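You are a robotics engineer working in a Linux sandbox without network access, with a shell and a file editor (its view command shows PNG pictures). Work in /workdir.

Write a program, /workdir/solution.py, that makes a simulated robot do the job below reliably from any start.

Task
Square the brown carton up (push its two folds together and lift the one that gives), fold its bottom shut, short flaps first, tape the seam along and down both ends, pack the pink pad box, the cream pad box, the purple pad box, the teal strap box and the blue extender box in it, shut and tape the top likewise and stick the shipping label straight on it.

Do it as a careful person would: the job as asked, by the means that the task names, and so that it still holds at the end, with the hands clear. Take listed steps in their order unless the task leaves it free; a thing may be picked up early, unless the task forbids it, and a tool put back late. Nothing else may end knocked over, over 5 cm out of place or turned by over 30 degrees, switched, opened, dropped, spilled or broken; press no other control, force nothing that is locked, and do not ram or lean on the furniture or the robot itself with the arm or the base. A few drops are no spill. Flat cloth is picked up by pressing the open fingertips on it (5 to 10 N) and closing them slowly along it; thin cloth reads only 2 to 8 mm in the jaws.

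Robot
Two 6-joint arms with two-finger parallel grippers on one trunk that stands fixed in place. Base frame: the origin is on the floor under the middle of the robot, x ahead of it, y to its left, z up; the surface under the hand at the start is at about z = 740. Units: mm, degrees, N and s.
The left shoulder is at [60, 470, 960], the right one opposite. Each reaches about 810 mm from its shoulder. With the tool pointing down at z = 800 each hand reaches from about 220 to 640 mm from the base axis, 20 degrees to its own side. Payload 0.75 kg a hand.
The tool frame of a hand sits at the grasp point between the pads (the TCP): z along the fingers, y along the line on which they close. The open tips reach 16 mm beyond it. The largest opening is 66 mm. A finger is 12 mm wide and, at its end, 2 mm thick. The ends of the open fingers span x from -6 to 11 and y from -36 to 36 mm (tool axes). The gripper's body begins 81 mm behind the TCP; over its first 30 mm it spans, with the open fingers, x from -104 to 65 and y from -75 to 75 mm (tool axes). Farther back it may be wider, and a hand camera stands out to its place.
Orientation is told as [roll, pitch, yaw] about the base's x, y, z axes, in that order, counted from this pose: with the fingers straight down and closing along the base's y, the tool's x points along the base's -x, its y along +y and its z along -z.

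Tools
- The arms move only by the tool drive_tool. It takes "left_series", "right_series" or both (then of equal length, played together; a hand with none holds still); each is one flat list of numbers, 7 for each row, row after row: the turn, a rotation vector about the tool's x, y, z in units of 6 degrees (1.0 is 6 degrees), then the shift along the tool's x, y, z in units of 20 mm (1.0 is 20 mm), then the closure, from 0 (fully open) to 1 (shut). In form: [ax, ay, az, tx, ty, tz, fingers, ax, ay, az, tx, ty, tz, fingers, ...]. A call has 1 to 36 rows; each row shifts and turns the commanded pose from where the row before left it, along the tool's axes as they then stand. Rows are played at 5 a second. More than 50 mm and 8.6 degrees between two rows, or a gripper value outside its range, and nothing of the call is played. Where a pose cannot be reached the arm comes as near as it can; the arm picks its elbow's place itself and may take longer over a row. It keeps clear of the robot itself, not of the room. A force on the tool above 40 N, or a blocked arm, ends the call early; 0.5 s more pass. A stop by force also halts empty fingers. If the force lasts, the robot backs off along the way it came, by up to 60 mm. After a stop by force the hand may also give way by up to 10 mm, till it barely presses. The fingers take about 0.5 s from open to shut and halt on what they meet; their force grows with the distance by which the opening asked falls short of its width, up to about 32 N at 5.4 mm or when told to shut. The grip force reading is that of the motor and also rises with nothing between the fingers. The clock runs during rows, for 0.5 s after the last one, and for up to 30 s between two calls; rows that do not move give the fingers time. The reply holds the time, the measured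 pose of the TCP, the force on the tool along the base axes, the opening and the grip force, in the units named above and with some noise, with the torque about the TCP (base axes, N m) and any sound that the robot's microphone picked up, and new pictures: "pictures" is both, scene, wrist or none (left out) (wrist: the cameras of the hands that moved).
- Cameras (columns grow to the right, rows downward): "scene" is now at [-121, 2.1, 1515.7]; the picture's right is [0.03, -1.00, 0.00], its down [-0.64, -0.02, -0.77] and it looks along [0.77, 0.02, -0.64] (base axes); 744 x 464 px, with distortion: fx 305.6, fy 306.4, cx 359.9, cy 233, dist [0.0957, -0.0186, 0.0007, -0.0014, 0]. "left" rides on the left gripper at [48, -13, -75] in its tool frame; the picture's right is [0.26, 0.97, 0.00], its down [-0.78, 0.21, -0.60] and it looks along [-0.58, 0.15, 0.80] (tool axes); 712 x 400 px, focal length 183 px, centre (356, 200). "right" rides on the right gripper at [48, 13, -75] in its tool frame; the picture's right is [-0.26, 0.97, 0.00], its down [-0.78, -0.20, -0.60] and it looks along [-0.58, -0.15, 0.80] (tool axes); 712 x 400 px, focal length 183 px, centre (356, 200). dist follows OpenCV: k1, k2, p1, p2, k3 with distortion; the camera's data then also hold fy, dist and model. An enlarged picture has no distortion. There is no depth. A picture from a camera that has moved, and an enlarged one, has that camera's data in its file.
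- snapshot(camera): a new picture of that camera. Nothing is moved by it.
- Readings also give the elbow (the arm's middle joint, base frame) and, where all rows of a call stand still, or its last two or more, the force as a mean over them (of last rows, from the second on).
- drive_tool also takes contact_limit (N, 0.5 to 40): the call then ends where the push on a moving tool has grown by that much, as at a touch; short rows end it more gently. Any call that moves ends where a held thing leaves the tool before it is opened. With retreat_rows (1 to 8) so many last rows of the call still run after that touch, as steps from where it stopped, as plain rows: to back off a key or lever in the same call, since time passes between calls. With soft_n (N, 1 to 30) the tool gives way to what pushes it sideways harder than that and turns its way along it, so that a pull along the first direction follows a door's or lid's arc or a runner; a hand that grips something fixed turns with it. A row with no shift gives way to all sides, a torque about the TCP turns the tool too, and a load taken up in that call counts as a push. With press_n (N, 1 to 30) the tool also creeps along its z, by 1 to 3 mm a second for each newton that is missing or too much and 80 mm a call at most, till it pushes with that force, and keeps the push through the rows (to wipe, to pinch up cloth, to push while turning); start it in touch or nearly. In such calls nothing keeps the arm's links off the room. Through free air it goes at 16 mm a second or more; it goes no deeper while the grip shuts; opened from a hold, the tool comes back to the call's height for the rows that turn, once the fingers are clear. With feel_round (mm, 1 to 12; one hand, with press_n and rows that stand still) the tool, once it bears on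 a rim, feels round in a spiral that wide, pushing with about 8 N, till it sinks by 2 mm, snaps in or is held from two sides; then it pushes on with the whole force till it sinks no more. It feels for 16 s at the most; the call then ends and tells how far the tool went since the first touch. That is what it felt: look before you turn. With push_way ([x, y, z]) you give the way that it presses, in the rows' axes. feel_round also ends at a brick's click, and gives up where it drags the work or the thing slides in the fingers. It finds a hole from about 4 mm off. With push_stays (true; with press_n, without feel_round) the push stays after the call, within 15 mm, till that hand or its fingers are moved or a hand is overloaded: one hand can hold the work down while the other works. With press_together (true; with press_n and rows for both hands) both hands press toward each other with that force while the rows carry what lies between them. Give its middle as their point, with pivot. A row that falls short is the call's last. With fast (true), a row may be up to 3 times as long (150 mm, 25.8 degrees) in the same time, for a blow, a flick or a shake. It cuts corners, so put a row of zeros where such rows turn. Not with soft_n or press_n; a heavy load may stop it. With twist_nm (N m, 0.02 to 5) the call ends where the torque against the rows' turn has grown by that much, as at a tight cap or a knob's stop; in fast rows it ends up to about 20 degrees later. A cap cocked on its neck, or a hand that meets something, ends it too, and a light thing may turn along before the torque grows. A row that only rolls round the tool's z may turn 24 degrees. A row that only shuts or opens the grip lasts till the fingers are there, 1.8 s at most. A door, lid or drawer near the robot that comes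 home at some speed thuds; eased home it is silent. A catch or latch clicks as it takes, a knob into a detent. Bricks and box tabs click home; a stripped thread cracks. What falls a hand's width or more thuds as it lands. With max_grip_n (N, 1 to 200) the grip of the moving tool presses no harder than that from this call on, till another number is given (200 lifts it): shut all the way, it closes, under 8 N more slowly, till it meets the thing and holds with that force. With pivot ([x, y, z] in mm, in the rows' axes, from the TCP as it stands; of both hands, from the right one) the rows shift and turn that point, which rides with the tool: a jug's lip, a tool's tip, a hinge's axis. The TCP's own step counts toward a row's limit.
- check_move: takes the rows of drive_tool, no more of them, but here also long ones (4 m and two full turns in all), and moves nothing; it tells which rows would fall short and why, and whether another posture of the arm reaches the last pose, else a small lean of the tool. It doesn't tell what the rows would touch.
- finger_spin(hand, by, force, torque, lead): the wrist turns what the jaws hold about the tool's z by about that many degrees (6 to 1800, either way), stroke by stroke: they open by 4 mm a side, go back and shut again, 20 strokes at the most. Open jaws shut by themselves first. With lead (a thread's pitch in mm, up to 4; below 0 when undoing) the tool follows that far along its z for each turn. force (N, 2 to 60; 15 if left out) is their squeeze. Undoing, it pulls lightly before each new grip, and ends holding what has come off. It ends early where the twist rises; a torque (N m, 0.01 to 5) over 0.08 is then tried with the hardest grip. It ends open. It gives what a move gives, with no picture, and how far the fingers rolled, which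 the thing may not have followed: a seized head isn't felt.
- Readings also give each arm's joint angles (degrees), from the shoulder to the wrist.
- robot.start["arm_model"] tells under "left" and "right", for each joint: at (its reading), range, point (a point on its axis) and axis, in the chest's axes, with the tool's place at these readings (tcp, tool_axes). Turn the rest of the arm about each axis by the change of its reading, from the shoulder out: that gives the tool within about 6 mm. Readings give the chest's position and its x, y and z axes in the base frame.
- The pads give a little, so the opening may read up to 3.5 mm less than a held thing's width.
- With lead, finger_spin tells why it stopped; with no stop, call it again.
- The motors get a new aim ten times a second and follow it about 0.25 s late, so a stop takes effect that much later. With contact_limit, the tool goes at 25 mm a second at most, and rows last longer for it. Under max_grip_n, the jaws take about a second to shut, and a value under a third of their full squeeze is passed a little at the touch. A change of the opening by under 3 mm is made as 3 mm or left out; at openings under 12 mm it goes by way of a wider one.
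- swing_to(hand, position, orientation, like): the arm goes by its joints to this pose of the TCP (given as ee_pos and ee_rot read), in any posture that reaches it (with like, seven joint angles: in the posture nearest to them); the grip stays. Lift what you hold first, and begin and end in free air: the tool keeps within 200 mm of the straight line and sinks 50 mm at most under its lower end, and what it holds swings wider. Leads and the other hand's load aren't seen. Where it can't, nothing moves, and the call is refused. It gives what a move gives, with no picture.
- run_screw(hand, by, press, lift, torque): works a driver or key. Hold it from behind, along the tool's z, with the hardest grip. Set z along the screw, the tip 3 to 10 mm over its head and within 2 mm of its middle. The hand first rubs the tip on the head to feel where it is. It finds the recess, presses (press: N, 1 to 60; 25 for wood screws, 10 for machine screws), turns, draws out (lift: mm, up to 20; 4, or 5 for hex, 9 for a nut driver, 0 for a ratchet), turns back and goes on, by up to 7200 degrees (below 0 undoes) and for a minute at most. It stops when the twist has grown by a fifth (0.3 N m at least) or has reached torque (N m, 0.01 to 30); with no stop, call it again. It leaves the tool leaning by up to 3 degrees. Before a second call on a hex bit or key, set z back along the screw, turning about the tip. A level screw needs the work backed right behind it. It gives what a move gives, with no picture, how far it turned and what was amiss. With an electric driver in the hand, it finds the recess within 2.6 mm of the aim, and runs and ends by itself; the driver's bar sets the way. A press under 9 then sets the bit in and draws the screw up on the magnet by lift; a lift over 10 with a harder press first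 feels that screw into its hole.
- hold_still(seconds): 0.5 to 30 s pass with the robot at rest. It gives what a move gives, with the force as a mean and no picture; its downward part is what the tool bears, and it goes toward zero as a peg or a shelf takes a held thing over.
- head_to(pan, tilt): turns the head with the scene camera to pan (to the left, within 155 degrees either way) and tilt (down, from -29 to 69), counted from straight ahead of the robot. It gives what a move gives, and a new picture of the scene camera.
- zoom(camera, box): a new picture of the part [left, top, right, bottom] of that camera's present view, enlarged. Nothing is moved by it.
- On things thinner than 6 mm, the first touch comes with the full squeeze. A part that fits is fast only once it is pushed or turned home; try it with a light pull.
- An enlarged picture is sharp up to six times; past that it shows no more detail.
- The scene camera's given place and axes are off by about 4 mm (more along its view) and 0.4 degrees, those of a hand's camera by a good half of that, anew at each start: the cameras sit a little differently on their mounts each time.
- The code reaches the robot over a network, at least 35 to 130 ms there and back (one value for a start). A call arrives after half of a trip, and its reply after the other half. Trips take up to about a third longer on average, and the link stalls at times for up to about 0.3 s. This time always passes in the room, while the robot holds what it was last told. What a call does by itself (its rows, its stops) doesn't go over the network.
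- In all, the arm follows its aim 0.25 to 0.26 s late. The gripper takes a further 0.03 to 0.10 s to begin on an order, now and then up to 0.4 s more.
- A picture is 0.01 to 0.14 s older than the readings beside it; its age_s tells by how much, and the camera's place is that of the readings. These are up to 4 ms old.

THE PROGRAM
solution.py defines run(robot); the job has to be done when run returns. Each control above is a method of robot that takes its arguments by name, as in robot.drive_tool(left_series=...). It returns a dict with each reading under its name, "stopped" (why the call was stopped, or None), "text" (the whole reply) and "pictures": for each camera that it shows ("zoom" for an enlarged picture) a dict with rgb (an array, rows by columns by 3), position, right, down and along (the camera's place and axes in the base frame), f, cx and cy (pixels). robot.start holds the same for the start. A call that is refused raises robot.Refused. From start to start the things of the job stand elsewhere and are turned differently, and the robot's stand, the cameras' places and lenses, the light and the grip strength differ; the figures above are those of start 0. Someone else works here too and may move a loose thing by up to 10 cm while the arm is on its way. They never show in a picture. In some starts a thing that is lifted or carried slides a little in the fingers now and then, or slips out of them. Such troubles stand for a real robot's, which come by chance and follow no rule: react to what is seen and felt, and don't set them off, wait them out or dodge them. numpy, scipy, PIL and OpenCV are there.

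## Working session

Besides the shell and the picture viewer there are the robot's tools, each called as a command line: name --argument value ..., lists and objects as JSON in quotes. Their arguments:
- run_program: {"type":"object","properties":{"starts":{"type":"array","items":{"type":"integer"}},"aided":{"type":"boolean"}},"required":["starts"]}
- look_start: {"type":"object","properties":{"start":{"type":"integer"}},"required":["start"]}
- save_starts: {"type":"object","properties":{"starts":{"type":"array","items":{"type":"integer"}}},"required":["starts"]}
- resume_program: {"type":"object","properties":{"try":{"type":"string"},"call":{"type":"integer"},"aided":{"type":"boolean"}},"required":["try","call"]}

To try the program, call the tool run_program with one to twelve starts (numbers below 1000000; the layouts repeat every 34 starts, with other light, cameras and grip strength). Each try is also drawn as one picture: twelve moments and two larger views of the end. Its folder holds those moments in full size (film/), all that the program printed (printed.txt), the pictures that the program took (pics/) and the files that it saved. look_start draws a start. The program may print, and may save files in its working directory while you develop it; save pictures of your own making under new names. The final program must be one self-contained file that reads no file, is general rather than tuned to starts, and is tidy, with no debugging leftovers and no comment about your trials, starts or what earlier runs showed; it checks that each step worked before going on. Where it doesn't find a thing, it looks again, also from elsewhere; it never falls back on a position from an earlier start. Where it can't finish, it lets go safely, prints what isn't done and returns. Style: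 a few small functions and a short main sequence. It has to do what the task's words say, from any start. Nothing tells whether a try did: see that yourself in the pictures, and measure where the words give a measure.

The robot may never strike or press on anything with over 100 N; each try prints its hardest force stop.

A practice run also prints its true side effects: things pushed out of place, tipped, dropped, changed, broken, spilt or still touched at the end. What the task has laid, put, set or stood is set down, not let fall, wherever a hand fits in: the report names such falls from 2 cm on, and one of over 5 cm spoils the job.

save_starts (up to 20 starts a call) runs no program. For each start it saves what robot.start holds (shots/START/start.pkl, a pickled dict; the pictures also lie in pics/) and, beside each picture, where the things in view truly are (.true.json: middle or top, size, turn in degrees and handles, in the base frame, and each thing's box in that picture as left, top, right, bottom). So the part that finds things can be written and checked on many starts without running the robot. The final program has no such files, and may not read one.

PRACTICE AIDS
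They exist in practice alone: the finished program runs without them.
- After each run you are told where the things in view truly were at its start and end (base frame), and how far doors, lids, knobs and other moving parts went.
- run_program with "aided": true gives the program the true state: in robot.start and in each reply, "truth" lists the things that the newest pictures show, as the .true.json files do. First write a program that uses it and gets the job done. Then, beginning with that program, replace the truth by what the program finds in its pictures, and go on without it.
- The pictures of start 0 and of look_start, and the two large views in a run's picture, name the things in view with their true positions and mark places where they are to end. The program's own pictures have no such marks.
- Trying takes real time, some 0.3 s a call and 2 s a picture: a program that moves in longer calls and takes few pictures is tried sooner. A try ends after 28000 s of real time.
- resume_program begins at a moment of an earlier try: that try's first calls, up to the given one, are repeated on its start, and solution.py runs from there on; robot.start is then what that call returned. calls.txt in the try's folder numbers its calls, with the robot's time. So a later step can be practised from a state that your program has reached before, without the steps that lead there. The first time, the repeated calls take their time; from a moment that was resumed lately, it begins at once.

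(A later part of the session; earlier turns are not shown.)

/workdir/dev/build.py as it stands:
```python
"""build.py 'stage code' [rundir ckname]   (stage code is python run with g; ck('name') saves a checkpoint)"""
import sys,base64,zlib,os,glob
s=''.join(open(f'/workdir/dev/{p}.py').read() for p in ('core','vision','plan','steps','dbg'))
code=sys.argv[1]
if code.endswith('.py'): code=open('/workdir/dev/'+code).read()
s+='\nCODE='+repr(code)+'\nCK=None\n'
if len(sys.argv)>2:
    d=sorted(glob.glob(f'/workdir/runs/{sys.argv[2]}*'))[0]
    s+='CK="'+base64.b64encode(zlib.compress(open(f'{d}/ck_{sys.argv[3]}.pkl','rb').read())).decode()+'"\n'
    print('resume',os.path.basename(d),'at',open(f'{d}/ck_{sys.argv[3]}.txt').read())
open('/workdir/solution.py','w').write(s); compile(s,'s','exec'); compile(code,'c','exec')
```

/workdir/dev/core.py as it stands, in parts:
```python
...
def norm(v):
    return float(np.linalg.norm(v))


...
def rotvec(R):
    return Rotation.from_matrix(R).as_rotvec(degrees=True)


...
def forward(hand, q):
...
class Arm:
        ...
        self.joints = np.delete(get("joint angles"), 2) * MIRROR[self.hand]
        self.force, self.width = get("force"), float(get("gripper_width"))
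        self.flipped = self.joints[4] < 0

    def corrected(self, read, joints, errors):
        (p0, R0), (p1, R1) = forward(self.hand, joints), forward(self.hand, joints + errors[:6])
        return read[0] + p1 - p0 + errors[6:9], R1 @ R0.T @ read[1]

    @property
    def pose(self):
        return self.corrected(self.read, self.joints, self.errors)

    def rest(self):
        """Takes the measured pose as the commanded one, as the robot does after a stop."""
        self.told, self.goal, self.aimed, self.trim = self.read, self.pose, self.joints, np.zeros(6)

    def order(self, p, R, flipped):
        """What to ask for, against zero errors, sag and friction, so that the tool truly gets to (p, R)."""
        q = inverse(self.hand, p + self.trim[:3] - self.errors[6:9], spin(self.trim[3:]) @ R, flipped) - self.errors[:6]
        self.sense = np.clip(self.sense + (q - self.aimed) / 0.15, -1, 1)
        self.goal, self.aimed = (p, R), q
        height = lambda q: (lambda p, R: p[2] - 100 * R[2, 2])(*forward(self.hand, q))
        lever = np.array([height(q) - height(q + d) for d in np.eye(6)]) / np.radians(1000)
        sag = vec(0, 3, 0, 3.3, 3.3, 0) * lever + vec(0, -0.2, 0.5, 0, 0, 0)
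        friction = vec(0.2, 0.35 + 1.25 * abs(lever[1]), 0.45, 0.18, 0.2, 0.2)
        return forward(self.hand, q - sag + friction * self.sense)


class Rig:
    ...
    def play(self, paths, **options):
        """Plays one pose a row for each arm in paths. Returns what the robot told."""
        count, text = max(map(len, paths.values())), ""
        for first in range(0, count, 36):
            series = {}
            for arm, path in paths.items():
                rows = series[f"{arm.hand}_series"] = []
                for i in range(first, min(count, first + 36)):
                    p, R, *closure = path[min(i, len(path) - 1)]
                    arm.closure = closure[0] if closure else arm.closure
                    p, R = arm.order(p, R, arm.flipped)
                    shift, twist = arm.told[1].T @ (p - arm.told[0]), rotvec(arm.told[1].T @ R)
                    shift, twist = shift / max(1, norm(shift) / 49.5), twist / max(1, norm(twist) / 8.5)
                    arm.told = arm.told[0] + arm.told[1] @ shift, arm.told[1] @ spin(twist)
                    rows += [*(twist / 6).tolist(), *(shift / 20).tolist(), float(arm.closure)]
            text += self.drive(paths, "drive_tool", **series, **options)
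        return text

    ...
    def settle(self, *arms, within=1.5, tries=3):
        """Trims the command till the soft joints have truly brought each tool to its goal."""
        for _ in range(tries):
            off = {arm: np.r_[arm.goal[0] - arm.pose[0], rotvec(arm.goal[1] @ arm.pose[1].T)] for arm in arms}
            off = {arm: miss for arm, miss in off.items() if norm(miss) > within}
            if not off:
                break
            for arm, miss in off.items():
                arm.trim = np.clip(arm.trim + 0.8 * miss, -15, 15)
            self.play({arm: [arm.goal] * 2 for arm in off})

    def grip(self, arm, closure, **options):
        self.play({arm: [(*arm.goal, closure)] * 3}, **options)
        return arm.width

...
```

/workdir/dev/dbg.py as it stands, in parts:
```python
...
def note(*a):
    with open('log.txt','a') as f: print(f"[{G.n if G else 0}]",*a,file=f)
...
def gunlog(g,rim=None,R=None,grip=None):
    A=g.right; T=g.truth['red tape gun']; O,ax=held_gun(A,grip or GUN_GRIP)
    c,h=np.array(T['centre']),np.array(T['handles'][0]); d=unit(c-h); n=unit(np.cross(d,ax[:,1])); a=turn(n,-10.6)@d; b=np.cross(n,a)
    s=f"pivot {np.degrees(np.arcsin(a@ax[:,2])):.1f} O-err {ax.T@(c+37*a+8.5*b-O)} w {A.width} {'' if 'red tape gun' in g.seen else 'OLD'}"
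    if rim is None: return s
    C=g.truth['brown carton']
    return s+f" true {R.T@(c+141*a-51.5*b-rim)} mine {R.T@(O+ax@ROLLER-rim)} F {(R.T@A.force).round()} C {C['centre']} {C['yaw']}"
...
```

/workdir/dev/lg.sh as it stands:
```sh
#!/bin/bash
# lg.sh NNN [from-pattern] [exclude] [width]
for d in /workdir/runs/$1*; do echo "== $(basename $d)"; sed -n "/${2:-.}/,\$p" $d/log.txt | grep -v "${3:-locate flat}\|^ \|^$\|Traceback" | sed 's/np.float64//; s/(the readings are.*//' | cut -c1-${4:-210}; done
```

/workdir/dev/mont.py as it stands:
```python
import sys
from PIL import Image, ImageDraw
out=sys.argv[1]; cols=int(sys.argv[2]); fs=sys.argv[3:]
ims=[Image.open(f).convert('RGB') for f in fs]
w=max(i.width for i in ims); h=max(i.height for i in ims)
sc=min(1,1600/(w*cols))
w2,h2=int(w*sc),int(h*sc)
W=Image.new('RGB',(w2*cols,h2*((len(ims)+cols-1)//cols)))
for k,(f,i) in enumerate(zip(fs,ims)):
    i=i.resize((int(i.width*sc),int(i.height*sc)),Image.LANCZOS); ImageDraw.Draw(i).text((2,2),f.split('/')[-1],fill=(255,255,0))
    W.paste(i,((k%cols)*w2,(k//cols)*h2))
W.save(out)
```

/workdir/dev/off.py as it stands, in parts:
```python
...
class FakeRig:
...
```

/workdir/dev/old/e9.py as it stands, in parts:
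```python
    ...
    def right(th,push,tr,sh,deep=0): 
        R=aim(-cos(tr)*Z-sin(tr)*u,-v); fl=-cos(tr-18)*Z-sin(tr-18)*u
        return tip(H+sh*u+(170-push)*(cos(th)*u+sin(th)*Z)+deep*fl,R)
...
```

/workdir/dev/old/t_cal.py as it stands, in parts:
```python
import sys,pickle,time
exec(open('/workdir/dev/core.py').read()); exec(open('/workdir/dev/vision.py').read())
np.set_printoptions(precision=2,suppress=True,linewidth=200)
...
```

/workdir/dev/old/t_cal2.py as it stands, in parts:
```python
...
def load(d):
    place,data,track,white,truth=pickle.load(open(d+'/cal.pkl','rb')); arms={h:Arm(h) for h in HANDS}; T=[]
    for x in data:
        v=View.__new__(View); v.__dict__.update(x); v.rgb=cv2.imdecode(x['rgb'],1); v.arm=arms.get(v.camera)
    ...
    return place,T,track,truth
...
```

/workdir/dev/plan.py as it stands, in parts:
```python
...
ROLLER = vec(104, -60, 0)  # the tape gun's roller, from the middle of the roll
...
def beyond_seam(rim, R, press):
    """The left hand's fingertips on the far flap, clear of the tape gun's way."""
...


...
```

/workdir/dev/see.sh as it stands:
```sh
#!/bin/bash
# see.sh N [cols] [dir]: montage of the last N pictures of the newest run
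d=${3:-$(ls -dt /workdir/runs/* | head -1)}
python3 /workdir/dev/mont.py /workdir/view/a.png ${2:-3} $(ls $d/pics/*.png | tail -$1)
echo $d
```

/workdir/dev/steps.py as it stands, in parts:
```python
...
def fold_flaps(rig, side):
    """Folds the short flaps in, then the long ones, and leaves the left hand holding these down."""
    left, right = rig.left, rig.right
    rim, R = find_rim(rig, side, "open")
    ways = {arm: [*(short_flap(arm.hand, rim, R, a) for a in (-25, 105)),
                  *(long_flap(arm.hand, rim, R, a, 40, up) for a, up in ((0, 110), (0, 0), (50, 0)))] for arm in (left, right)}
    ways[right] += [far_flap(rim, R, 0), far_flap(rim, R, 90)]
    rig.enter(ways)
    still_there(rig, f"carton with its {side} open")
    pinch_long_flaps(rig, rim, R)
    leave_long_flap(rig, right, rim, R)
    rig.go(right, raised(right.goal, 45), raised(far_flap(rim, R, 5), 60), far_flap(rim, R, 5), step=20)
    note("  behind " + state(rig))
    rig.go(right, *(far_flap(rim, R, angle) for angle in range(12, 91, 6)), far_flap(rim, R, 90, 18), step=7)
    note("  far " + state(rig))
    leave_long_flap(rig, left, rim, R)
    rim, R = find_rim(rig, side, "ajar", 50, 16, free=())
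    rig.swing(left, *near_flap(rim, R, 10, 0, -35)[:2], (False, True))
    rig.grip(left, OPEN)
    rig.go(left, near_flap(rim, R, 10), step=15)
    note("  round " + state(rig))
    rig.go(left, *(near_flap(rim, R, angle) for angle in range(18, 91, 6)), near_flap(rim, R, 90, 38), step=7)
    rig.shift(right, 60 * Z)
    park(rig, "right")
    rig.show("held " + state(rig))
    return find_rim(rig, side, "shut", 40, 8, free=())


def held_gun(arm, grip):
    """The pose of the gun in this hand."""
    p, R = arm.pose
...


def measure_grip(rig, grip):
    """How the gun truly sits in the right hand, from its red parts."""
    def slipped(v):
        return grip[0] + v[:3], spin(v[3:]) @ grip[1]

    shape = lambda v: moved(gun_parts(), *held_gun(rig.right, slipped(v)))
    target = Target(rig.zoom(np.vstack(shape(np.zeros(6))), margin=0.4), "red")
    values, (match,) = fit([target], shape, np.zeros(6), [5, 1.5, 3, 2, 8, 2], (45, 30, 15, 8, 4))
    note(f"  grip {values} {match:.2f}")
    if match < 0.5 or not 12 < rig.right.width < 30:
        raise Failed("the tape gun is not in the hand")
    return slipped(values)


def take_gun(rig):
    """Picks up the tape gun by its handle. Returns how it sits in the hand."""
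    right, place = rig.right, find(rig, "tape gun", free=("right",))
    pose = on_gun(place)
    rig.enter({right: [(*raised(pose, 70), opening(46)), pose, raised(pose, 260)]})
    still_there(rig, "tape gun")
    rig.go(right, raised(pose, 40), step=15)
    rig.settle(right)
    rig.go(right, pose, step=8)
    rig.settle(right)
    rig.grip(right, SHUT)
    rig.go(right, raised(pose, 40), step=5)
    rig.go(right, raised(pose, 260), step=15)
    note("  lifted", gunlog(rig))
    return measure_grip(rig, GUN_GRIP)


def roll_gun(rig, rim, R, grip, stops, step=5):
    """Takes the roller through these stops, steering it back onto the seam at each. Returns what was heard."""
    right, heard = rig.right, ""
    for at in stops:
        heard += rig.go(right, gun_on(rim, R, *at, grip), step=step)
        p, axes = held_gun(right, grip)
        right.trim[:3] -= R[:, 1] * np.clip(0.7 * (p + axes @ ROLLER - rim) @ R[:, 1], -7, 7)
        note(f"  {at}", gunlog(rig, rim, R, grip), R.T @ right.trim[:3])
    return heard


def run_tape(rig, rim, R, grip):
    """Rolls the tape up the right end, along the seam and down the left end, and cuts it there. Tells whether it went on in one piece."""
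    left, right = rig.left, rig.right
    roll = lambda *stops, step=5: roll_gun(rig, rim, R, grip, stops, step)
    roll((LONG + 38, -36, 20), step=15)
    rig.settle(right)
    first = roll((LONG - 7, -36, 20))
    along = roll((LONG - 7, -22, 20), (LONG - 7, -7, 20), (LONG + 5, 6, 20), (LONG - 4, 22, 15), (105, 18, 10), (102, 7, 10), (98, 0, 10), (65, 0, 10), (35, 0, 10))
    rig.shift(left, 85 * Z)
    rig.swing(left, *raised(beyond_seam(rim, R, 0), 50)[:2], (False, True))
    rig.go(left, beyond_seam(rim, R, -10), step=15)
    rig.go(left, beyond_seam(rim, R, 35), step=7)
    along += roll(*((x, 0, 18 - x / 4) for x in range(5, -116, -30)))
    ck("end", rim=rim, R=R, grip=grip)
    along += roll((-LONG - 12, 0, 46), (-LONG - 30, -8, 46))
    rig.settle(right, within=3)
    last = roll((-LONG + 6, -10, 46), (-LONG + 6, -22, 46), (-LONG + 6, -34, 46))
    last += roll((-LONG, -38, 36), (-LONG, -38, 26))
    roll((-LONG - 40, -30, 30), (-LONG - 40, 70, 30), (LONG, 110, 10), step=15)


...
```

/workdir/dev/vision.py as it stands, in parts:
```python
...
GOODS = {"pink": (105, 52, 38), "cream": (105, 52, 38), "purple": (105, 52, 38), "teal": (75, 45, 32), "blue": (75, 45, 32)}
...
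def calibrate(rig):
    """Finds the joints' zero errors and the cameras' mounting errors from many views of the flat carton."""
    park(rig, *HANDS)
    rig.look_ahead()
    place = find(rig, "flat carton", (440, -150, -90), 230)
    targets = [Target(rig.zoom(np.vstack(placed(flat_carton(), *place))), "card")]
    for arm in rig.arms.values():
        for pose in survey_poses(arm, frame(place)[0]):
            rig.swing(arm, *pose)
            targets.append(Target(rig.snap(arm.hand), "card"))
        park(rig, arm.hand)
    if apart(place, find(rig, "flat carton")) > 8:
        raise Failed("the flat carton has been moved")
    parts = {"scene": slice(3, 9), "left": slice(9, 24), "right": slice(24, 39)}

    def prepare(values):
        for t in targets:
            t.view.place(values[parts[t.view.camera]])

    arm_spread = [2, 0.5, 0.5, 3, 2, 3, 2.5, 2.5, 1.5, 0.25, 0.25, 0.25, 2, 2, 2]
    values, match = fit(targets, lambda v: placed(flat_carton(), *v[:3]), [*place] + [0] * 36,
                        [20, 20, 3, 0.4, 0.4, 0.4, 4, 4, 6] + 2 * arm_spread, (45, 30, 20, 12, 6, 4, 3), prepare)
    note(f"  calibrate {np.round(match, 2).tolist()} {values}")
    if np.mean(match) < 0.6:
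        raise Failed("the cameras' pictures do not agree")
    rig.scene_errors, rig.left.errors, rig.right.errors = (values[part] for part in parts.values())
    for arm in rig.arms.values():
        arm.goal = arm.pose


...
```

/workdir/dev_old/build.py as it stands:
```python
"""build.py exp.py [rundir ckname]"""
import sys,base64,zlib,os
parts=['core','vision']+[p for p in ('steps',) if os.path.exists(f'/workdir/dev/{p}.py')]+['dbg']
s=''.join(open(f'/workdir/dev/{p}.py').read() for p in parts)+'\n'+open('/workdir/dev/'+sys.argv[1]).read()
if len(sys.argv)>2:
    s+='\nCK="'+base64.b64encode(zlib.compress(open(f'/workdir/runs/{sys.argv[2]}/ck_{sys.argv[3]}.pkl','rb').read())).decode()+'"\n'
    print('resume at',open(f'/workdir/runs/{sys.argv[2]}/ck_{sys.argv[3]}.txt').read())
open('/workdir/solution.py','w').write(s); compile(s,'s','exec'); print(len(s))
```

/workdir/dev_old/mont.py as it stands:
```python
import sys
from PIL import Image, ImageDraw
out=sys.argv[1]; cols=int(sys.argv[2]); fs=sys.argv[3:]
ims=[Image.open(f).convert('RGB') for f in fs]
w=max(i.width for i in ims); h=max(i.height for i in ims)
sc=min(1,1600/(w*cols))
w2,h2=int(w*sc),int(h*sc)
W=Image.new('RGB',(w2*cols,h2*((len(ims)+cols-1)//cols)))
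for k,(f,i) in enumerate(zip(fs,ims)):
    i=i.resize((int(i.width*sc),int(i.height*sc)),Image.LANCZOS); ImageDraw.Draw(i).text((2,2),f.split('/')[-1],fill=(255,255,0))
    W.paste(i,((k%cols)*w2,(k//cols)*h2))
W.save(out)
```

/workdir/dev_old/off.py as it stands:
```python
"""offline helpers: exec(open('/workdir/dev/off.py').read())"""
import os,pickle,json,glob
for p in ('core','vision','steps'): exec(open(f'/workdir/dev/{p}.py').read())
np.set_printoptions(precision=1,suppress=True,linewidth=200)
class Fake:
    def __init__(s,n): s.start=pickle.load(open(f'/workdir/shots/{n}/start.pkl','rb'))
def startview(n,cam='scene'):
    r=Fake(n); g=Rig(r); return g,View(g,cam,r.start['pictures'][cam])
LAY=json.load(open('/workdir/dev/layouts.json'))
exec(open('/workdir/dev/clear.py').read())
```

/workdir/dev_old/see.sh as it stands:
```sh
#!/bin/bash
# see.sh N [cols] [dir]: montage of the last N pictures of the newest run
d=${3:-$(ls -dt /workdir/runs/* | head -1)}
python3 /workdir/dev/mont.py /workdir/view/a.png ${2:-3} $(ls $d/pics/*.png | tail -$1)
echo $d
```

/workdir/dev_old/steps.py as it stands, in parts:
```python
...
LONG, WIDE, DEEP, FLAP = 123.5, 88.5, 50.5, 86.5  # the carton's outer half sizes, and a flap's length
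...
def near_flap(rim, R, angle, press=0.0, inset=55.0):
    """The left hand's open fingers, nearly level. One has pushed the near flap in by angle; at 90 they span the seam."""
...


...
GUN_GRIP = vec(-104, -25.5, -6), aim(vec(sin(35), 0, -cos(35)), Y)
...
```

```bash
cd /workdir && dev/lg.sh 059 | sed 's/O-err.*w //; s/drive_tool//'; dev/see.sh 1 1
```

```text
== 059_start5
[171]   (161.5, -36, 20) pivot -0.0 21.8  true [155.3  -7.7 -38.6] mine [159.3  -3.5 -39.6] F [ 2. -0.  3.] C [244.0, -240.0, 876.0] -78.0 [-0.   2.5  0. ]
[175]   (116.5, -36, 20) pivot -0.4 21.8  true [134.8  -5.8 -33. ] mine [132.7  -2.2 -34.6] F [ 14.  -8. -10.] C [244.0, -239.0, 877.0] -78.0 [1.4 0.9 2.7]
[176]   (116.5, -22, 20) pivot -0.4 21.8  true [131.2  -3.8 -21.1] mine [128.5  -0.1 -22.2] F [  5.   1. -14.] C [245.0, -238.0, 877.0] -78.0 [1.4 1.  2.7]
[177]   (116.5, -7, 20) pivot -0.1 21.8  true [132.6  -3.6  -6.9] mine [128.7   0.3  -8.4] F [  2.   2. -14.] C [245.0, -238.0, 877.0] -78.0 [1.4 0.8 2.7]
[178]   (128.5, 6, 20) pivot -0.2 21.8  true [129.4  -2.8   4.5] mine [129.7   0.7   3.8] F [ -3.   1. -11.] C [245.0, -239.0, 876.0] -78.0 [1.4 0.3 2.7]
[179]   (119.5, 22, 15) pivot -0.6 21.8  true [120.5  -3.1  19.6] mine [121.   -0.5  19.5] F [ -3.  -0. -10.] C [245.0, -239.0, 876.0] -78.0 [1.4 0.7 2.7]
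[180]   (105, 18, 10) pivot 0.0 21.8  true [106.7  -3.   15.8] mine [108.2   1.4  16.5] F [-8.  8.  3.] C [245.0, -239.0, 876.0] -78.0 [ 1.4 -0.3  2.7]
[181]   !  ['heard: rip']
[181]   (102, 7, 10) pivot 0.4 21.8  true [104.8  -2.2  12.8] mine [105.8   4.2  13.6] F [1. 3. 8.] C [245.0, -239.0, 876.0] -78.0 [ 1.4 -3.2  2.7]
[182]   (98, 0, 10) pivot 1.0 21.8  true [106.3  -0.4  13.5] mine [105.7   6.9  13.5] F [ 1.  3. 16.] C [245.0, -239.0, 876.0] -78.0 [ 1.4 -8.1  2.7]
[183]   !  ['heard: rip']
[183]   (65, 0, 10) pivot 2.3 21.8  true [ 72.5 -12.3  12.6] mine [73.9 -0.2 13.2] F [10. -4.  1.] C [244.0, -240.0, 876.0] -78.0 [ 1.4 -7.9  2.7]
[184]   !  ['heard: rip']
[184]   (35, 0, 10) pivot 2.9 21.8  true [ 40.2 -12.8  12.9] mine [42.   1.  13.3] F [ 9. -4. -0.] C [244.0, -240.0, 876.0] -78.0 [ 1.4 -8.6  2.7]
[190]   !  ['heard: rip, rip']
[190]   (5, 0, 16.75) pivot 3.2 21.8  true [ 14.4 -14.   12.4] mine [14.3  0.9 12.5] F [10. -5.  2.] C [245.0, -239.0, 876.0] -78.0 [ 1.4 -9.3  2.7]
[191]   (-25, 0, 24.25) pivot 2.9 21.8  true [-14.5 -15.6  13. ] mine [-16.3  -1.6  11.4] F [11. -4. -0.] C [245.0, -239.0, 876.0] -78.0 [ 1.4 -8.1  2.7]
[192]   (-55, 0, 31.75) pivot 2.6 21.8  true [-45.1 -16.8  12.3] mine [-46.6  -3.5   9.6] F [15. -4. -2.] C [245.0, -239.0, 876.0] -78.0 [ 1.4 -5.7  2.7]
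[193]   (-85, 0, 39.25) pivot 2.8 21.8  true [-76.  -15.8  12.1] mine [-78.4  -2.    8.5] F [17. -5. -3.] C [245.0, -239.0, 876.0] -78.0 [ 1.4 -4.2  2.7]
[194]   !  ['heard: snap']
[194]   (-115, 0, 46.75) pivot 2.7 21.8  true [-108.2  -15.3   11.8] mine [-108.6   -1.7    8. ] F [22. -7. -4.] C [245.0, -239.0, 876.0] -78.0 [ 1.4 -3.1  2.7]
[194] CK end t=307.6 C [245.0, -239.0, 876.0] -78.0 tilt 90 back.b=90 back.wall=90 front.b=90 left.b=90 left.wall=90 right.b=90
[195]   (-135.5, 0, 46) pivot 2.5 21.8  true [-137.1  -14.6    0.7] mine [-134.6   -1.5    0.4] F [ 25.  -8. -10.] C [246.0, -239.0, 876.0] -78.0 [ 1.4 -2.   2.7]
[196]   (-153.5, -8, 46) pivot 2.8 21.8  true [-154.7  -16.6   -9.4] mine [-152.5   -2.4   -9.9] F [ 28.  -8. -10.] C [246.0, -239.0, 876.0] -78.0 [ 1.4 -0.4  2.7]
[199]   (-117.5, -10, 46) pivot 1.8 22.2  true [-138.7  -12.3  -24.5] mine [-126.7   -1.   -18.5] F [-30.   7.  -2.] C [246.0, -239.0, 876.0] -78.0 [-0.   0.8  3.6]
[200]   (-117.5, -22, 46) pivot 2.9 22.2  true [-138.   -12.9  -30.6] mine [-126.1    2.   -24.4] F [-19.   3.   6.] C [247.0, -239.0, 876.0] -78.0 [-0.  -0.6  3.6]
[201]   (-117.5, -34, 46) pivot 2.9 22.2  true [-138.6  -16.4  -43.6] mine [-126.7   -1.8  -37.5] F [-10.   0.   2.] C [247.0, -239.0, 876.0] -78.0 [-0.   0.6  3.6]
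[202]   (-123.5, -38, 36) pivot 2.1 22.2  true [-143.1  -13.   -48. ] mine [-130.2   -1.5  -43.1] F [-24.   6.  -1.] C [247.0, -239.0, 876.0] -78.0 [-0.   1.7  3.6]
[203]   (-123.5, -38, 26) pivot 2.0 22.2  true [-146.7  -13.3  -45.4] mine [-134.7   -2.   -42.5] F [-23.   6.  -1.] C [247.0, -239.0, 876.0] -78.0 [-0.   3.1  3.6]
[204]   (-163.5, -30, 30) pivot 1.7 22.2  true [-173.7   -9.   -36. ] mine [-163.9    1.3  -32.5] F [20. -6. -9.] C [247.0, -239.0, 876.0] -78.0 [-0.   2.2  3.6]
[205]   (-163.5, 70, 30) pivot 1.8 22.2  true [-175.9   -9.2   64.9] mine [-165.4    2.3   69.5] F [ 24.  -7. -17.] C [247.0, -239.0, 876.0] -78.0 [-0.   0.5  3.6]
[206]   (123.5, 110, 10) pivot 0.9 21.8  true [110.5  -7.4 110.4] mine [121.6  -0.1 110.4] F [-7.  8.  7.] C [247.0, -239.0, 876.0] -78.0 [-0.   0.6  3.6]
/workdir/runs/059_start5
```

View /workdir/view/a.png

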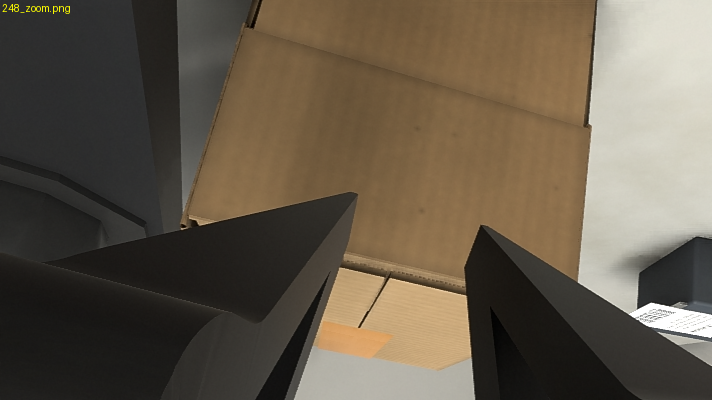

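```bash
cd /workdir && cat > /tmp/a.py <<'E'
exec(open('/workdir/dev/off.py').read())
d,st=pickle.load(open('/workdir/runs/056_start5/ck_gun.pkl','rb')); rim,R,grip=st['rim'],st['R'],st['grip']; e=d['_arms']['right']['errors']
for run,n in (('059',0),('056',-21),('058',0)):
  L=[l.split() for l in open(f'/workdir/runs/{run}_start5/kp.txt') if l.startswith('right')][n:]
  print(run)
  for l in L[2:]:
    v=np.array(l[2:],float); p,Q=forward('right',v[6:12]+e[:6]); p=p+e[6:9]; A=Q@grip[1].T
    B=R.T@A; ro=R.T@(p+A@(ROLLER-grip[0])-rim)
    print('  roller',ro,'tcp y %.1f'%((p-rim)@R[:,1]),'n',np.degrees(B[[0,2],2]),'a_y %.1f'%np.degrees(B[1,0]))
E
python3 /tmp/a.py | head -62
```

```text
059
  roller [161.    1.7 -35.4] tcp y -1.3 n [-0.3 -0. ] a_y -0.1
  roller [162.9  -1.5 -37.7] tcp y -3.7 n [-0.   0.2] a_y -0.2
  roller [132.7  -2.2 -34.6] tcp y -4.0 n [0.2 0.4] a_y -0.3
  roller [128.5  -0.1 -22.2] tcp y -2.3 n [0.  0.3] a_y -0.2
  roller [128.7   0.4  -8.4] tcp y -1.6 n [0.4 0.4] a_y -0.2
  roller [129.8   0.7   3.8] tcp y -1.8 n [-0.1  0.1] a_y -0.2
  roller [121.   -0.4  19.5] tcp y -2.5 n [0.  0.3] a_y -0.3
  roller [108.2   1.4  16.5] tcp y -1.6 n [0.4 0. ] a_y 0.1
  roller [105.8   4.2  13.6] tcp y -1.8 n [ 0.6 -0.9] a_y 1.0
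  roller [105.7   6.9  13.5] tcp y -4.1 n [ 1.  -2.5] a_y 2.6
  roller [73.8 -0.1 13.2] tcp y -9.7 n [ 1. -2.] a_y 2.2
  roller [42.   1.  13.3] tcp y -9.1 n [ 0.9 -2.2] a_y 2.3
  roller [14.3  0.9 12.5] tcp y -8.6 n [ 1.4 -1.9] a_y 2.2
  roller [-16.2  -1.6  11.4] tcp y -9.7 n [ 1.2 -1.3] a_y 1.7
  roller [-46.6  -3.5   9.6] tcp y -10.7 n [ 1.2 -0.9] a_y 1.4
  roller [-78.4  -2.    8.4] tcp y -8.0 n [ 1.1 -0.4] a_y 1.0
  roller [-108.6   -1.7    7.9] tcp y -7.3 n [ 0.9 -0.3] a_y 0.9
  roller [-134.6   -1.5    0.4] tcp y -7.5 n [ 0.8 -0.6] a_y 1.0
  roller [-152.5   -2.3   -9.9] tcp y -5.9 n [ 0.1 -0.2] a_y 0.2
  roller [-151.4    2.5   -6.4] tcp y -0.5 n [ 0. -0.] a_y 0.0
  roller [-155.5    0.6   -8.8] tcp y -2.8 n [ 0.1 -0.1] a_y 0.1
  roller [-126.7   -1.   -18.5] tcp y -5.7 n [ 0.4 -0.3] a_y 0.5
  roller [-126.1    2.   -24.4] tcp y -4.2 n [ 0.5 -0.9] a_y 1.0
  roller [-126.7   -1.8  -37.5] tcp y -7.5 n [ 0.8 -0.5] a_y 0.9
  roller [-130.2   -1.5  -43.1] tcp y -5.3 n [ 0.4 -0.1] a_y 0.3
  roller [-134.6   -1.9  -42.5] tcp y -5.1 n [0.3 0. ] a_y 0.1
  roller [-163.9    1.3  -32.6] tcp y -1.1 n [0.4 0.4] a_y -0.1
  roller [-165.4    2.3   69.5] tcp y -1.0 n [ 0.2 -0. ] a_y 0.1
  roller [121.6  -0.1 110.4] tcp y -2.3 n [0.2 0.2] a_y -0.2
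056
  roller [130.9   0.2 -38.3] tcp y -2.8 n [0.1 0. ] a_y 0.0
  roller [124.4  -0.8  -7.1] tcp y -2.9 n [0.6 0.4] a_y -0.2
  roller [98.  12.4 13.5] tcp y 0.6 n [ 1.  -2.7] a_y 2.9
  roller [32.2 10.5 14.3] tcp y -1.1 n [ 0.4 -2.7] a_y 2.7
  roller [-60.9   8.7   5.6] tcp y -0.4 n [ 1.3 -1.5] a_y 2.0
  roller [-106.3    4.1    4. ] tcp y -2.2 n [ 0.7 -0.8] a_y 1.0
  roller [-140.8    1.2  -12.6] tcp y -2.9 n [ 0.1 -0.4] a_y 0.3
  roller [-127.7    1.7  -15.4] tcp y -4.5 n [ 0.3 -1. ] a_y 0.9
  roller [-126.6    1.3  -21.2] tcp y -4.4 n [ 0.1 -0.9] a_y 0.7
  roller [-126.3    4.7  -24.2] tcp y -3.3 n [ 0.5 -1.5] a_y 1.4
  roller [-127.3    7.9  -25.3] tcp y -3.6 n [ 1.3 -2.3] a_y 2.6
  roller [-128.2    2.5  -40.6] tcp y -5.1 n [ 0.6 -1.3] a_y 1.4
  roller [-127.8    2.3  -48.9] tcp y -5.1 n [ 0.6 -1.2] a_y 1.3
  roller [-128.6    0.4  -53.3] tcp y -6.3 n [ 0.6 -1. ] a_y 1.1
  roller [-130.3    0.7  -48.3] tcp y -6.4 n [ 0.2 -1.3] a_y 1.2
  roller [-133.4    1.8  -45.8] tcp y -6.4 n [ 0.4 -1.6] a_y 1.6
  roller [-135.1    2.2  -42.7] tcp y -6.3 n [ 0.3 -1.7] a_y 1.7
  roller [-136.     2.1  -39.5] tcp y -7.1 n [ 0.4 -1.9] a_y 1.9
  roller [-166.2    1.8   59.3] tcp y -2.8 n [-0.  -0.5] a_y 0.4
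058
  roller [164.3  -2.  -38.5] tcp y -2.6 n [-0.4  0.7] a_y -0.8
  roller [159.5   0.2 -36.8] tcp y -2.9 n [ 0.1 -0. ] a_y 0.1
  roller [119.3  -7.6 -39.5] tcp y -7.7 n [0.6 1. ] a_y -0.7
  roller [107.1  -9.4 -16.2] tcp y -8.4 n [1.  1.3] a_y -1.0
  roller [105.8   1.9  25.8] tcp y -2.3 n [-0.3 -0.4] a_y 0.3
  roller [99.3 -2.1 15.4] tcp y -4.4 n [0.4 0.2] a_y -0.2
  roller [29.2 -9.  15.8] tcp y -8.5 n [0.1 1.1] a_y -1.1
  roller [-43.2 -18.9   6.8] tcp y -11.5 n [0.6 3.4] a_y -2.9
  roller [-117.6  -17.4   -1.9] tcp y -10.5 n [0.4 3.9] a_y -2.5
  roller [-141.7    3.1    5.4] tcp y -6.4 n [ 1.8 -1. ] a_y 2.1
  roller [-124.6    7.9    5.7] tcp y 1.7 n [ 0.1 -1.3] a_y 0.8
```

```bash
cd /workdir && python3 - <<'E'
p='dev/core.py'; s=open(p).read()
s=s.replace('''    def order(self, p, R, flipped):''','''    @property
    def miss(self):
        """The shift and the turn that would take the tool to its goal."""
        return np.r_[self.goal[0] - self.pose[0], rotvec(self.goal[1] @ self.pose[1].T)]

    def order(self, p, R, flipped):''')
s=s.replace('''            off = {arm: np.r_[arm.goal[0] - arm.pose[0], rotvec(arm.goal[1] @ arm.pose[1].T)] for arm in arms}
            off = {arm: miss for arm, miss in off.items() if norm(miss) > within}
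            if not off:
                break
            for arm, miss in off.items():
                arm.trim = np.clip(arm.trim + 0.8 * miss, -15, 15)
''','''            off = [arm for arm in arms if norm(arm.miss) > within]
            if not off:
                break
            for arm in off:
                arm.trim = np.clip(arm.trim + 0.8 * arm.miss, -15, 15)
''')
open(p,'w').write(s)
p='dev/steps.py'; s=open(p).read()
s=s.replace('''        p, axes = held_gun(right, grip)
        right.trim[:3] -= R[:, 1] * np.clip(0.7 * (p + axes @ ROLLER - rim) @ R[:, 1], -7, 7)
        note(f"  {at}", gunlog(rig, rim, R, grip), R.T @ right.trim[:3])
''','''        astray = right.miss.reshape(2, 3) @ R * [[0, 1, 0], [1, 0, 1]]
        right.trim = np.clip(right.trim + 0.7 * (astray @ R.T).ravel(), -15, 15)
        note(f"  {at}", gunlog(rig, rim, R, grip), astray.ravel()[[1,3,5]])
''')
s=s.replace('''    first = roll((LONG - 7, -36, 20))
    along = roll((LONG - 7, -22, 20), (LONG - 7, -7, 20), (LONG + 5, 6, 20), (LONG - 4, 22, 15), (105, 18, 10), (102, 7, 10), (98, 0, 10), (65, 0, 10), (35, 0, 10))''',
'''    first = roll((LONG - 13, -38, 20), (LONG - 13, -22, 20), (LONG - 13, -7, 20), step=3)
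    along = roll((LONG + 5, 6, 20), (LONG - 4, 22, 15), (105, 18, 10), (102, 7, 10), (98, -2, 10), (65, -2, 10), (35, -2, 10))''')
s=s.replace("(x, 0, 18 - x / 4)","(x, -2, 18 - x / 4)").replace("(-LONG - 12, 0, 46), (-LONG - 30, -8, 46)","(-LONG - 12, -2, 46), (-LONG - 30, -4, 46)")
s=s.replace("roll((-LONG + 6, -10, 46), (-LONG + 6, -22, 46), (-LONG + 6, -34, 46))","roll((-LONG + 10, -4, 46), (-LONG + 10, -18, 46), (-LONG + 10, -32, 46), step=3)")
s=s.replace("def measure_grip(rig, grip):","def measure_grip(rig, grip, spread):").replace("[5, 1.5, 3, 2, 8, 2], (45","spread, (45")
s=s.replace("measure_grip(rig, GUN_GRIP)","measure_grip(rig, GUN_GRIP, [5, 1.5, 3, 2, 8, 2])").replace("measure_grip(rig, grip)\n","measure_grip(rig, grip, [5, 1.5, 0.4, 1, 8, 2])\n")
s=s.replace("near_flap(rim, R, 90, 38)","near_flap(rim, R, 90, 48)").replace("beyond_seam(rim, R, 35)","beyond_seam(rim, R, 45)")
open(p,'w').write(s)
E
python3 dev/build.py "g.go(g.left,near_flap(rim,R,90,48,55),step=7); tape_seam(g,rim,R); inspect(g,rim,R)" 056_start5 held
```

```text
resume 056_start5 at 150 240.4
```

resume_program --try "056_start5" --call 150 --aided true

```text
start 5: the program ran to its end; ended at 336 s after 57 calls; force stops 0; side effects: order gun is still touched; picture: runs/060_start5/film.png
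truly, at the start (base frame, mm): brown carton middle [427.0, -69.0, 742.0], turned -77.0 degrees; pink pad box middle [396.0, 121.0, 767.0], turned -177.0 degrees; brown carton inside top [383.0, -79.0, 828.0], turned -77.0 degrees; cream pad box middle [541.0, 123.0, 767.0], turned 178.0 degrees; purple pad box middle [350.0, 206.0, 767.0], turned -179.0 degrees; teal strap box middle [473.0, 208.0, 764.0], turned -176.0 degrees; blue extender box middle [584.0, 210.0, 764.0], turned 177.0 degrees; shipping label middle [717.0, -289.0, 815.0], turned -70.0 degrees; goods board middle [465.0, 165.0, 744.0], turned 91.0 degrees; brown carton back bottom flap middle [372.0, -256.0, 752.0], turned to 0.0 degrees (shut 90.0, open 0.0); brown carton back wall middle [464.0, -235.0, 752.0], turned to 178.0 degrees (shut 90.0, open 0.0); brown carton front bottom flap middle [335.0, -90.0, 742.0], turned to 0.0 degrees (shut 90.0, open 0.0); brown carton left bottom flap middle [331.0, -55.0, 749.0], turned to 0.0 degrees (shut 90.0, open 0.0); brown carton left wall middle [419.0, -35.0, 749.0], turned to 2.0 degrees (shut 90.0, open 0.0); brown carton back top flap middle [555.0, -215.0, 752.0], turned to 0.0 degrees (shut 90.0, open 0.0); brown carton front top flap middle [518.0, -49.0, 742.0], turned to 0.0 degrees (shut 90.0, open 0.0)
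truly, at the end (base frame, mm): brown carton middle [248.0, -237.0, 876.0], turned -77.0 degrees; pink pad box middle [399.0, 123.0, 767.0], turned -177.0 degrees; brown carton inside top [332.0, -218.0, 921.0], turned -77.0 degrees; cream pad box middle [541.0, 124.0, 767.0], turned 178.0 degrees; purple pad box middle [350.0, 207.0, 767.0], turned -179.0 degrees; teal strap box middle [473.0, 209.0, 764.0], turned -176.0 degrees; blue extender box middle [585.0, 210.0, 764.0], turned 177.0 degrees; shipping label middle [717.0, -289.0, 815.0], turned -70.0 degrees; red tape gun middle [361.0, -364.0, 1180.0], turned -85.0 degrees; brown carton left wall middle [305.0, -98.0, 876.0], turned to 90.3 degrees (shut 90.0, open 0.0); brown carton left bottom flap middle [315.0, -140.0, 923.0], turned to 90.0 degrees (shut 90.0, open 0.0); brown carton left top flap middle [305.0, -98.0, 787.0], turned to -0.0 degrees (shut 90.0, open 0.0); brown carton front bottom flap middle [290.0, -228.0, 927.0], turned to 90.2 degrees (shut 90.0, open 0.0); brown carton back bottom flap middle [375.0, -207.0, 927.0], turned to 90.3 degrees (shut 90.0, open 0.0); brown carton back wall middle [417.0, -197.0, 876.0], turned to 89.7 degrees (shut 90.0, open 0.0); brown carton right bottom flap middle [350.0, -294.0, 923.0], turned to 90.0 degrees (shut 90.0, open 0.0)
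truly, parts that move: brown carton back bottom flap turns from 90 (shut) to 0 (open) degrees: 0 at the start, -1.3 to 90.3 on the way, 90.3 at the end; brown carton back wall turns from 90 (shut) to 0 (open) degrees: 178 at the start, 45 to 178 on the way, 89.7 at the end; brown carton front bottom flap turns from 90 (shut) to 0 (open) degrees: 0 at the start, -0.2 to 90.3 on the way, 90.2 at the end; brown carton left bottom flap turns from 90 (shut) to 0 (open) degrees: 0 at the start, 0 to 93.3 on the way, 90 at the end; brown carton left wall turns from 90 (shut) to 0 (open) degrees: 2 at the start, 2 to 135 on the way, 90.3 at the end; brown carton back top flap turns from 90 (shut) to 0 (open) degrees: 0 at the start, -1.4 to 3.4 on the way, -0.9 at the end; brown carton front top flap turns from 90 (shut) to 0 (open) degrees: 0 at the start, -2.9 to 2.6 on the way, 1 at the end; brown carton left top flap turns from 90 (shut) to 0 (open) degrees: 0 at the start, 0 to 0 on the way, -0 at the end
```

```bash
cd /workdir && cat > dev/tl.sh <<'E'
#!/bin/bash
/workdir/dev/lg.sh "$@" | sed 's/O-err.*w [0-9.]*//; s/drive_tool//; s/F \[[^]]*\]//; s/\.0\b//g; s/  */ /g' | awk '/heard/{sub(/.*heard:/,""); h=$0; next} {print $0, h; h=""}'
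E
chmod +x dev/tl.sh; dev/tl.sh 060; dev/see.sh 1 1
```

```text
== 060_start5 
[152] locate tape gun scene [ 505.9 -476.1 26.6] score 0.85 match 0.94 
[155] locate tape gun scene [ 505.8 -476. 26.6] score 0.85 match 0.94 
[164] lifted pivot -7.5  
[165] grip [-1. -1.1 1.1 1. -7.4 -0.3] 0.86 
[170] grip [ 4. 4.5 0.3 0.2 2.5 -0.1] 0.64 
[170] CK gun t=265.8 C [243, -240, 876] -78 tilt 90 back.b=90 back.wall=90 front.b=90 left.b=90 left.wall=90 right.b=90 
[171] (161.5, -36, 20) pivot 0.5 true [152.4 -4.4 -42.5] mine [158.4 -1.8 -39.2] C [243, -240, 876] -78 [0.2 0.4 0.5] 
[174] (110.5, -38, 20) pivot 0.1 true [136.4 -0.9 -36.7] mine [128. -0.2 -35.2] C [245, -238, 877] -78 [-0.4 0.3 -0.3] 
[175] (110.5, -22, 20) pivot 0.2 true [131.1 -2.1 -24.8] mine [121.3 -0.7 -22.9] C [247, -237, 876] -77 [ 0.2 0.2 -0.4]  rip']
[176] (110.5, -7, 20) pivot 0.5 true [130.8 -2.9 -9.8] mine [121.4 -0.3 -8.2] C [247, -237, 876] -77 [-0.3 0.1 0.2] 
[177] (128.5, 6, 20) pivot 0.1 true [129.8 0.1 0.4] mine [128.7 1.4 4.4] C [247, -237, 876] -77 [-0.2 -0.4 0. ] 
[178] (119.5, 22, 15) pivot -0.3 true [120.2 1.6 15.7] mine [119. 1.6 19.8] C [247, -237, 876] -77 [-0.5 -0.4 0.4] 
[179] (105, 18, 10) pivot -0.6 true [104.3 2.5 13.3] mine [105.5 1.3 18.6] C [247, -237, 876] -77 [-0.3 -0.3 -0.1] 
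[180] (102, 7, 10) pivot 1.2 true [104.7 3.7 13. ] mine [105.9 7.6 17.7] C [247, -237, 876] -77 [-2. -1.8 -1. ]  rip']
[181] (98, -2, 10) pivot 1.5 true [101.4 0.7 13.2] mine [104.5 5.6 17.5] C [245, -238, 876] -77 [ 0.2 -1.9 -0.3] 
[182] (65, -2, 10) pivot 2 true [69.9 -5.6 13.2] mine [71.2 1.1 17.8] C [245, -238, 876] -77 [-0.1 -0.3 -0.3]  rip']
[183] (35, -2, 10) pivot 1.9 true [40. -5.6 13.2] mine [41.1 1.4 18. ] C [245, -238, 876] -77 [-0. -0.4 0.2]  rip']
[189] (5, -2, 16.75) pivot 1.9 true [20.5 -7. 12.6] mine [13.8 0. 15.5] C [245, -238, 876] -77 [-2.1 0.7 -0.4]  rip']
[190] (-25, -2, 24.25) pivot 2.1 true [ -4.5 -10.5 13.2] mine [-14.9 -3.3 12.8] C [245, -238, 876] -77 [ 0.4 1. -0.1]  rip']
[191] (-55, -2, 31.75) pivot 1.9 true [-35.4 -11.7 12.9] mine [-46.6 -4.5 10.6] C [245, -238, 876] -77 [1.3 1. 0.2]  rip, rip']
[192] (-85, -2, 39.25) pivot 2.4 true [-67.7 -12.7 13. ] mine [-78.7 -3.9 8.4] C [245, -238, 876] -77 [1.4 0.8 0.3]  rip, rip']
[193] (-115, -2, 46.75) pivot 2.1 true [-100.6 -12. 12. ] mine [-110.3 -3.6 6.7] C [245, -238, 876] -77 [1.7 0.6 0.3]  rip']
[193] CK end t=310.6 C [245, -238, 876] -77 tilt 90 back.b=90 back.wall=90 front.b=90 left.b=90 left.wall=90 right.b=90 
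[194] (-135.5, -2, 46) pivot 2.4 true [-120.2 -9.5 12.6] mine [-129.7 -0.2 7. ] C [245, -238, 876] -77 [-0.2 0.2 0. ]  rip']
[195] (-153.5, -4, 46) pivot 1.6 true [-156.5 -10.1 -11. ] mine [-154.4 -2.7 -5.5] C [246, -238, 876] -77 [0.8 0.2 0.7] 
[196] (-113.5, -4, 46) pivot 1.2 true [-142.5 -8.2 -27.3] mine [-124.2 -2.3 -11.5] C [246, -238, 876] -77 [ 3.9 -0.4 -0.3]  rip']
[197] (-113.5, -18, 46) pivot 3.1 true [-142.2 -7.2 -28.1] mine [-123.5 3.8 -13.4] C [246, -238, 876] -77 [ 0.4 -1.3 -0.5]  snap']
[198] (-113.5, -32, 46) pivot 4.2 true [-142.5 -9.5 -30. ] mine [-128.4 5. -18.5] C [246, -238, 876] -77 [ 1.5 -1.6 -1.2] 
[199] (-123.5, -38, 36) pivot 1.4 true [-144.3 -7.4 -27.7] mine [-135.5 -1.3 -19.6] C [246, -238, 876] -77 [1. 0. 0.2] 
[200] (-123.5, -38, 26) pivot 1.1 true [-149.6 -3.3 -23.6] mine [-139.5 0.9 -17.3] C [248, -237, 876] -77 [ 0. -0.3 0.1] 
[201] (-163.5, -30, 30) pivot 1.6 true [-163. -10. -34.6] mine [-164.5 -3.1 -31.1] C [248, -237, 876] -77 [-4.6 2.2 1.2] 
[202] (-163.5, 70, 30) pivot 1.3 true [-165.4 -10.6 64.1] mine [-165.4 -4.9 68.2] C [248, -237, 876] -77 [0.3 1.3 0.5] 
[203] (123.5, 110, 10) pivot 1.2 true [120.9 -3.2 105.3] mine [123. 1.9 109.3] C [248, -237, 876] -77 [-3. 0.3 0.1] 
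/workdir/runs/060_start5
```

View /workdir/view/a.png

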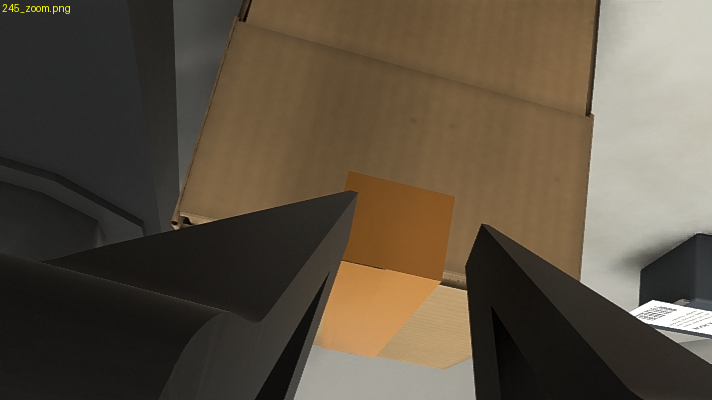

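```bash
cd /workdir; cat > /tmp/a.py <<'E'
exec(open('/workdir/dev/off.py').read())
for n in range(0,34):
    g=FakeRig(n); P=g.places
    print(n,int(g.edge),*[P[k].round().astype(int).tolist() for k in ('flat carton','tape gun','label','goods board')], 'goods y',int(min(P[k][1] for k in GOODS)),'x',int(min(P[k][0] for k in GOODS)),int(max(P[k][0] for k in GOODS))) if n%2==1 or n in(2,32,28,16) else 0
E
python3 /tmp/a.py; python3 dev/mont.py view/a.png 3 runs/056_start33/film/0[3-8]*
```

```text
1 225 [410, -60, -87] [467, -358, 3] [678, -259, -13] [444, 293, -2] goods y 247 x 318 553
2 220 [384, -237, -100] [412, -593, 4] [582, -370, -7] [424, 128, 1] goods y 83 x 303 538
3 285 [484, -170, -83] [547, -491, 8] [682, -334, -5] [500, 184, 0] goods y 137 x 375 610
5 235 [446, -153, -78] [505, -476, 26] [717, -289, 20] [470, 167, 1] goods y 121 x 350 584
7 230 [431, -233, -81] [483, -543, -3] [661, -323, 5] [490, 151, 20] goods y 69 x 389 610
9 290 [450, -58, -94] [554, -418, 13] [685, -223, -4] [499, 282, 0] goods y 237 x 375 610
11 280 [489, -73, -86] [518, -423, 32] [680, -203, -14] [498, 282, 1] goods y 237 x 375 610
13 230 [442, -172, -93] [480, -453, -7] [686, -273, 18] [451, 240, 4] goods y 186 x 329 564
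15 235 [449, -295, -95] [491, -580, 7] [708, -387, -24] [441, 106, -1] goods y 65 x 320 555
16 220 [380, -12, -81] [454, -378, 2] [607, -150, -38] [436, 321, -5] goods y 267 x 323 557
17 230 [424, -128, -78] [459, -400, 8] [697, -250, -3] [430, 246, 16] goods y 169 x 325 550
19 280 [490, -96, -90] [538, -422, 14] [729, -234, 37] [458, 268, 2] goods y 218 x 343 578
21 230 [448, -266, -81] [476, -532, 19] [702, -352, -24] [462, 65, -5] goods y 13 x 349 583
23 285 [442, -130, -110] [523, -418, 3] [727, -264, -12] [552, 199, -2] goods y 154 x 425 660
25 230 [418, -109, -81] [447, -375, 11] [719, -289, 3] [448, 233, 0] goods y 187 x 325 560
27 280 [455, -215, -101] [558, -573, -2] [685, -367, -8] [495, 113, -3] goods y 63 x 368 602
28 225 [420, -50, -90] [471, -337, 10] [654, -175, 0] [452, 327, 0] goods y 287 x 325 560
29 230 [478, -169, -86] [489, -472, 0] [683, -275, -8] [444, 214, 1] goods y 165 x 324 559
31 235 [434, -98, -83] [492, -365, -2] [695, -305, 4] [449, 232, 0] goods y 187 x 325 560
32 240 [398, -236, -114] [480, -538, 8] [698, -383, 15] [445, 132, 1] goods y 87 x 325 560
33 285 [470, -200, -90] [527, -487, 10] [704, -325, 0] [530, 131, 11] goods y 75 x 405 634
```

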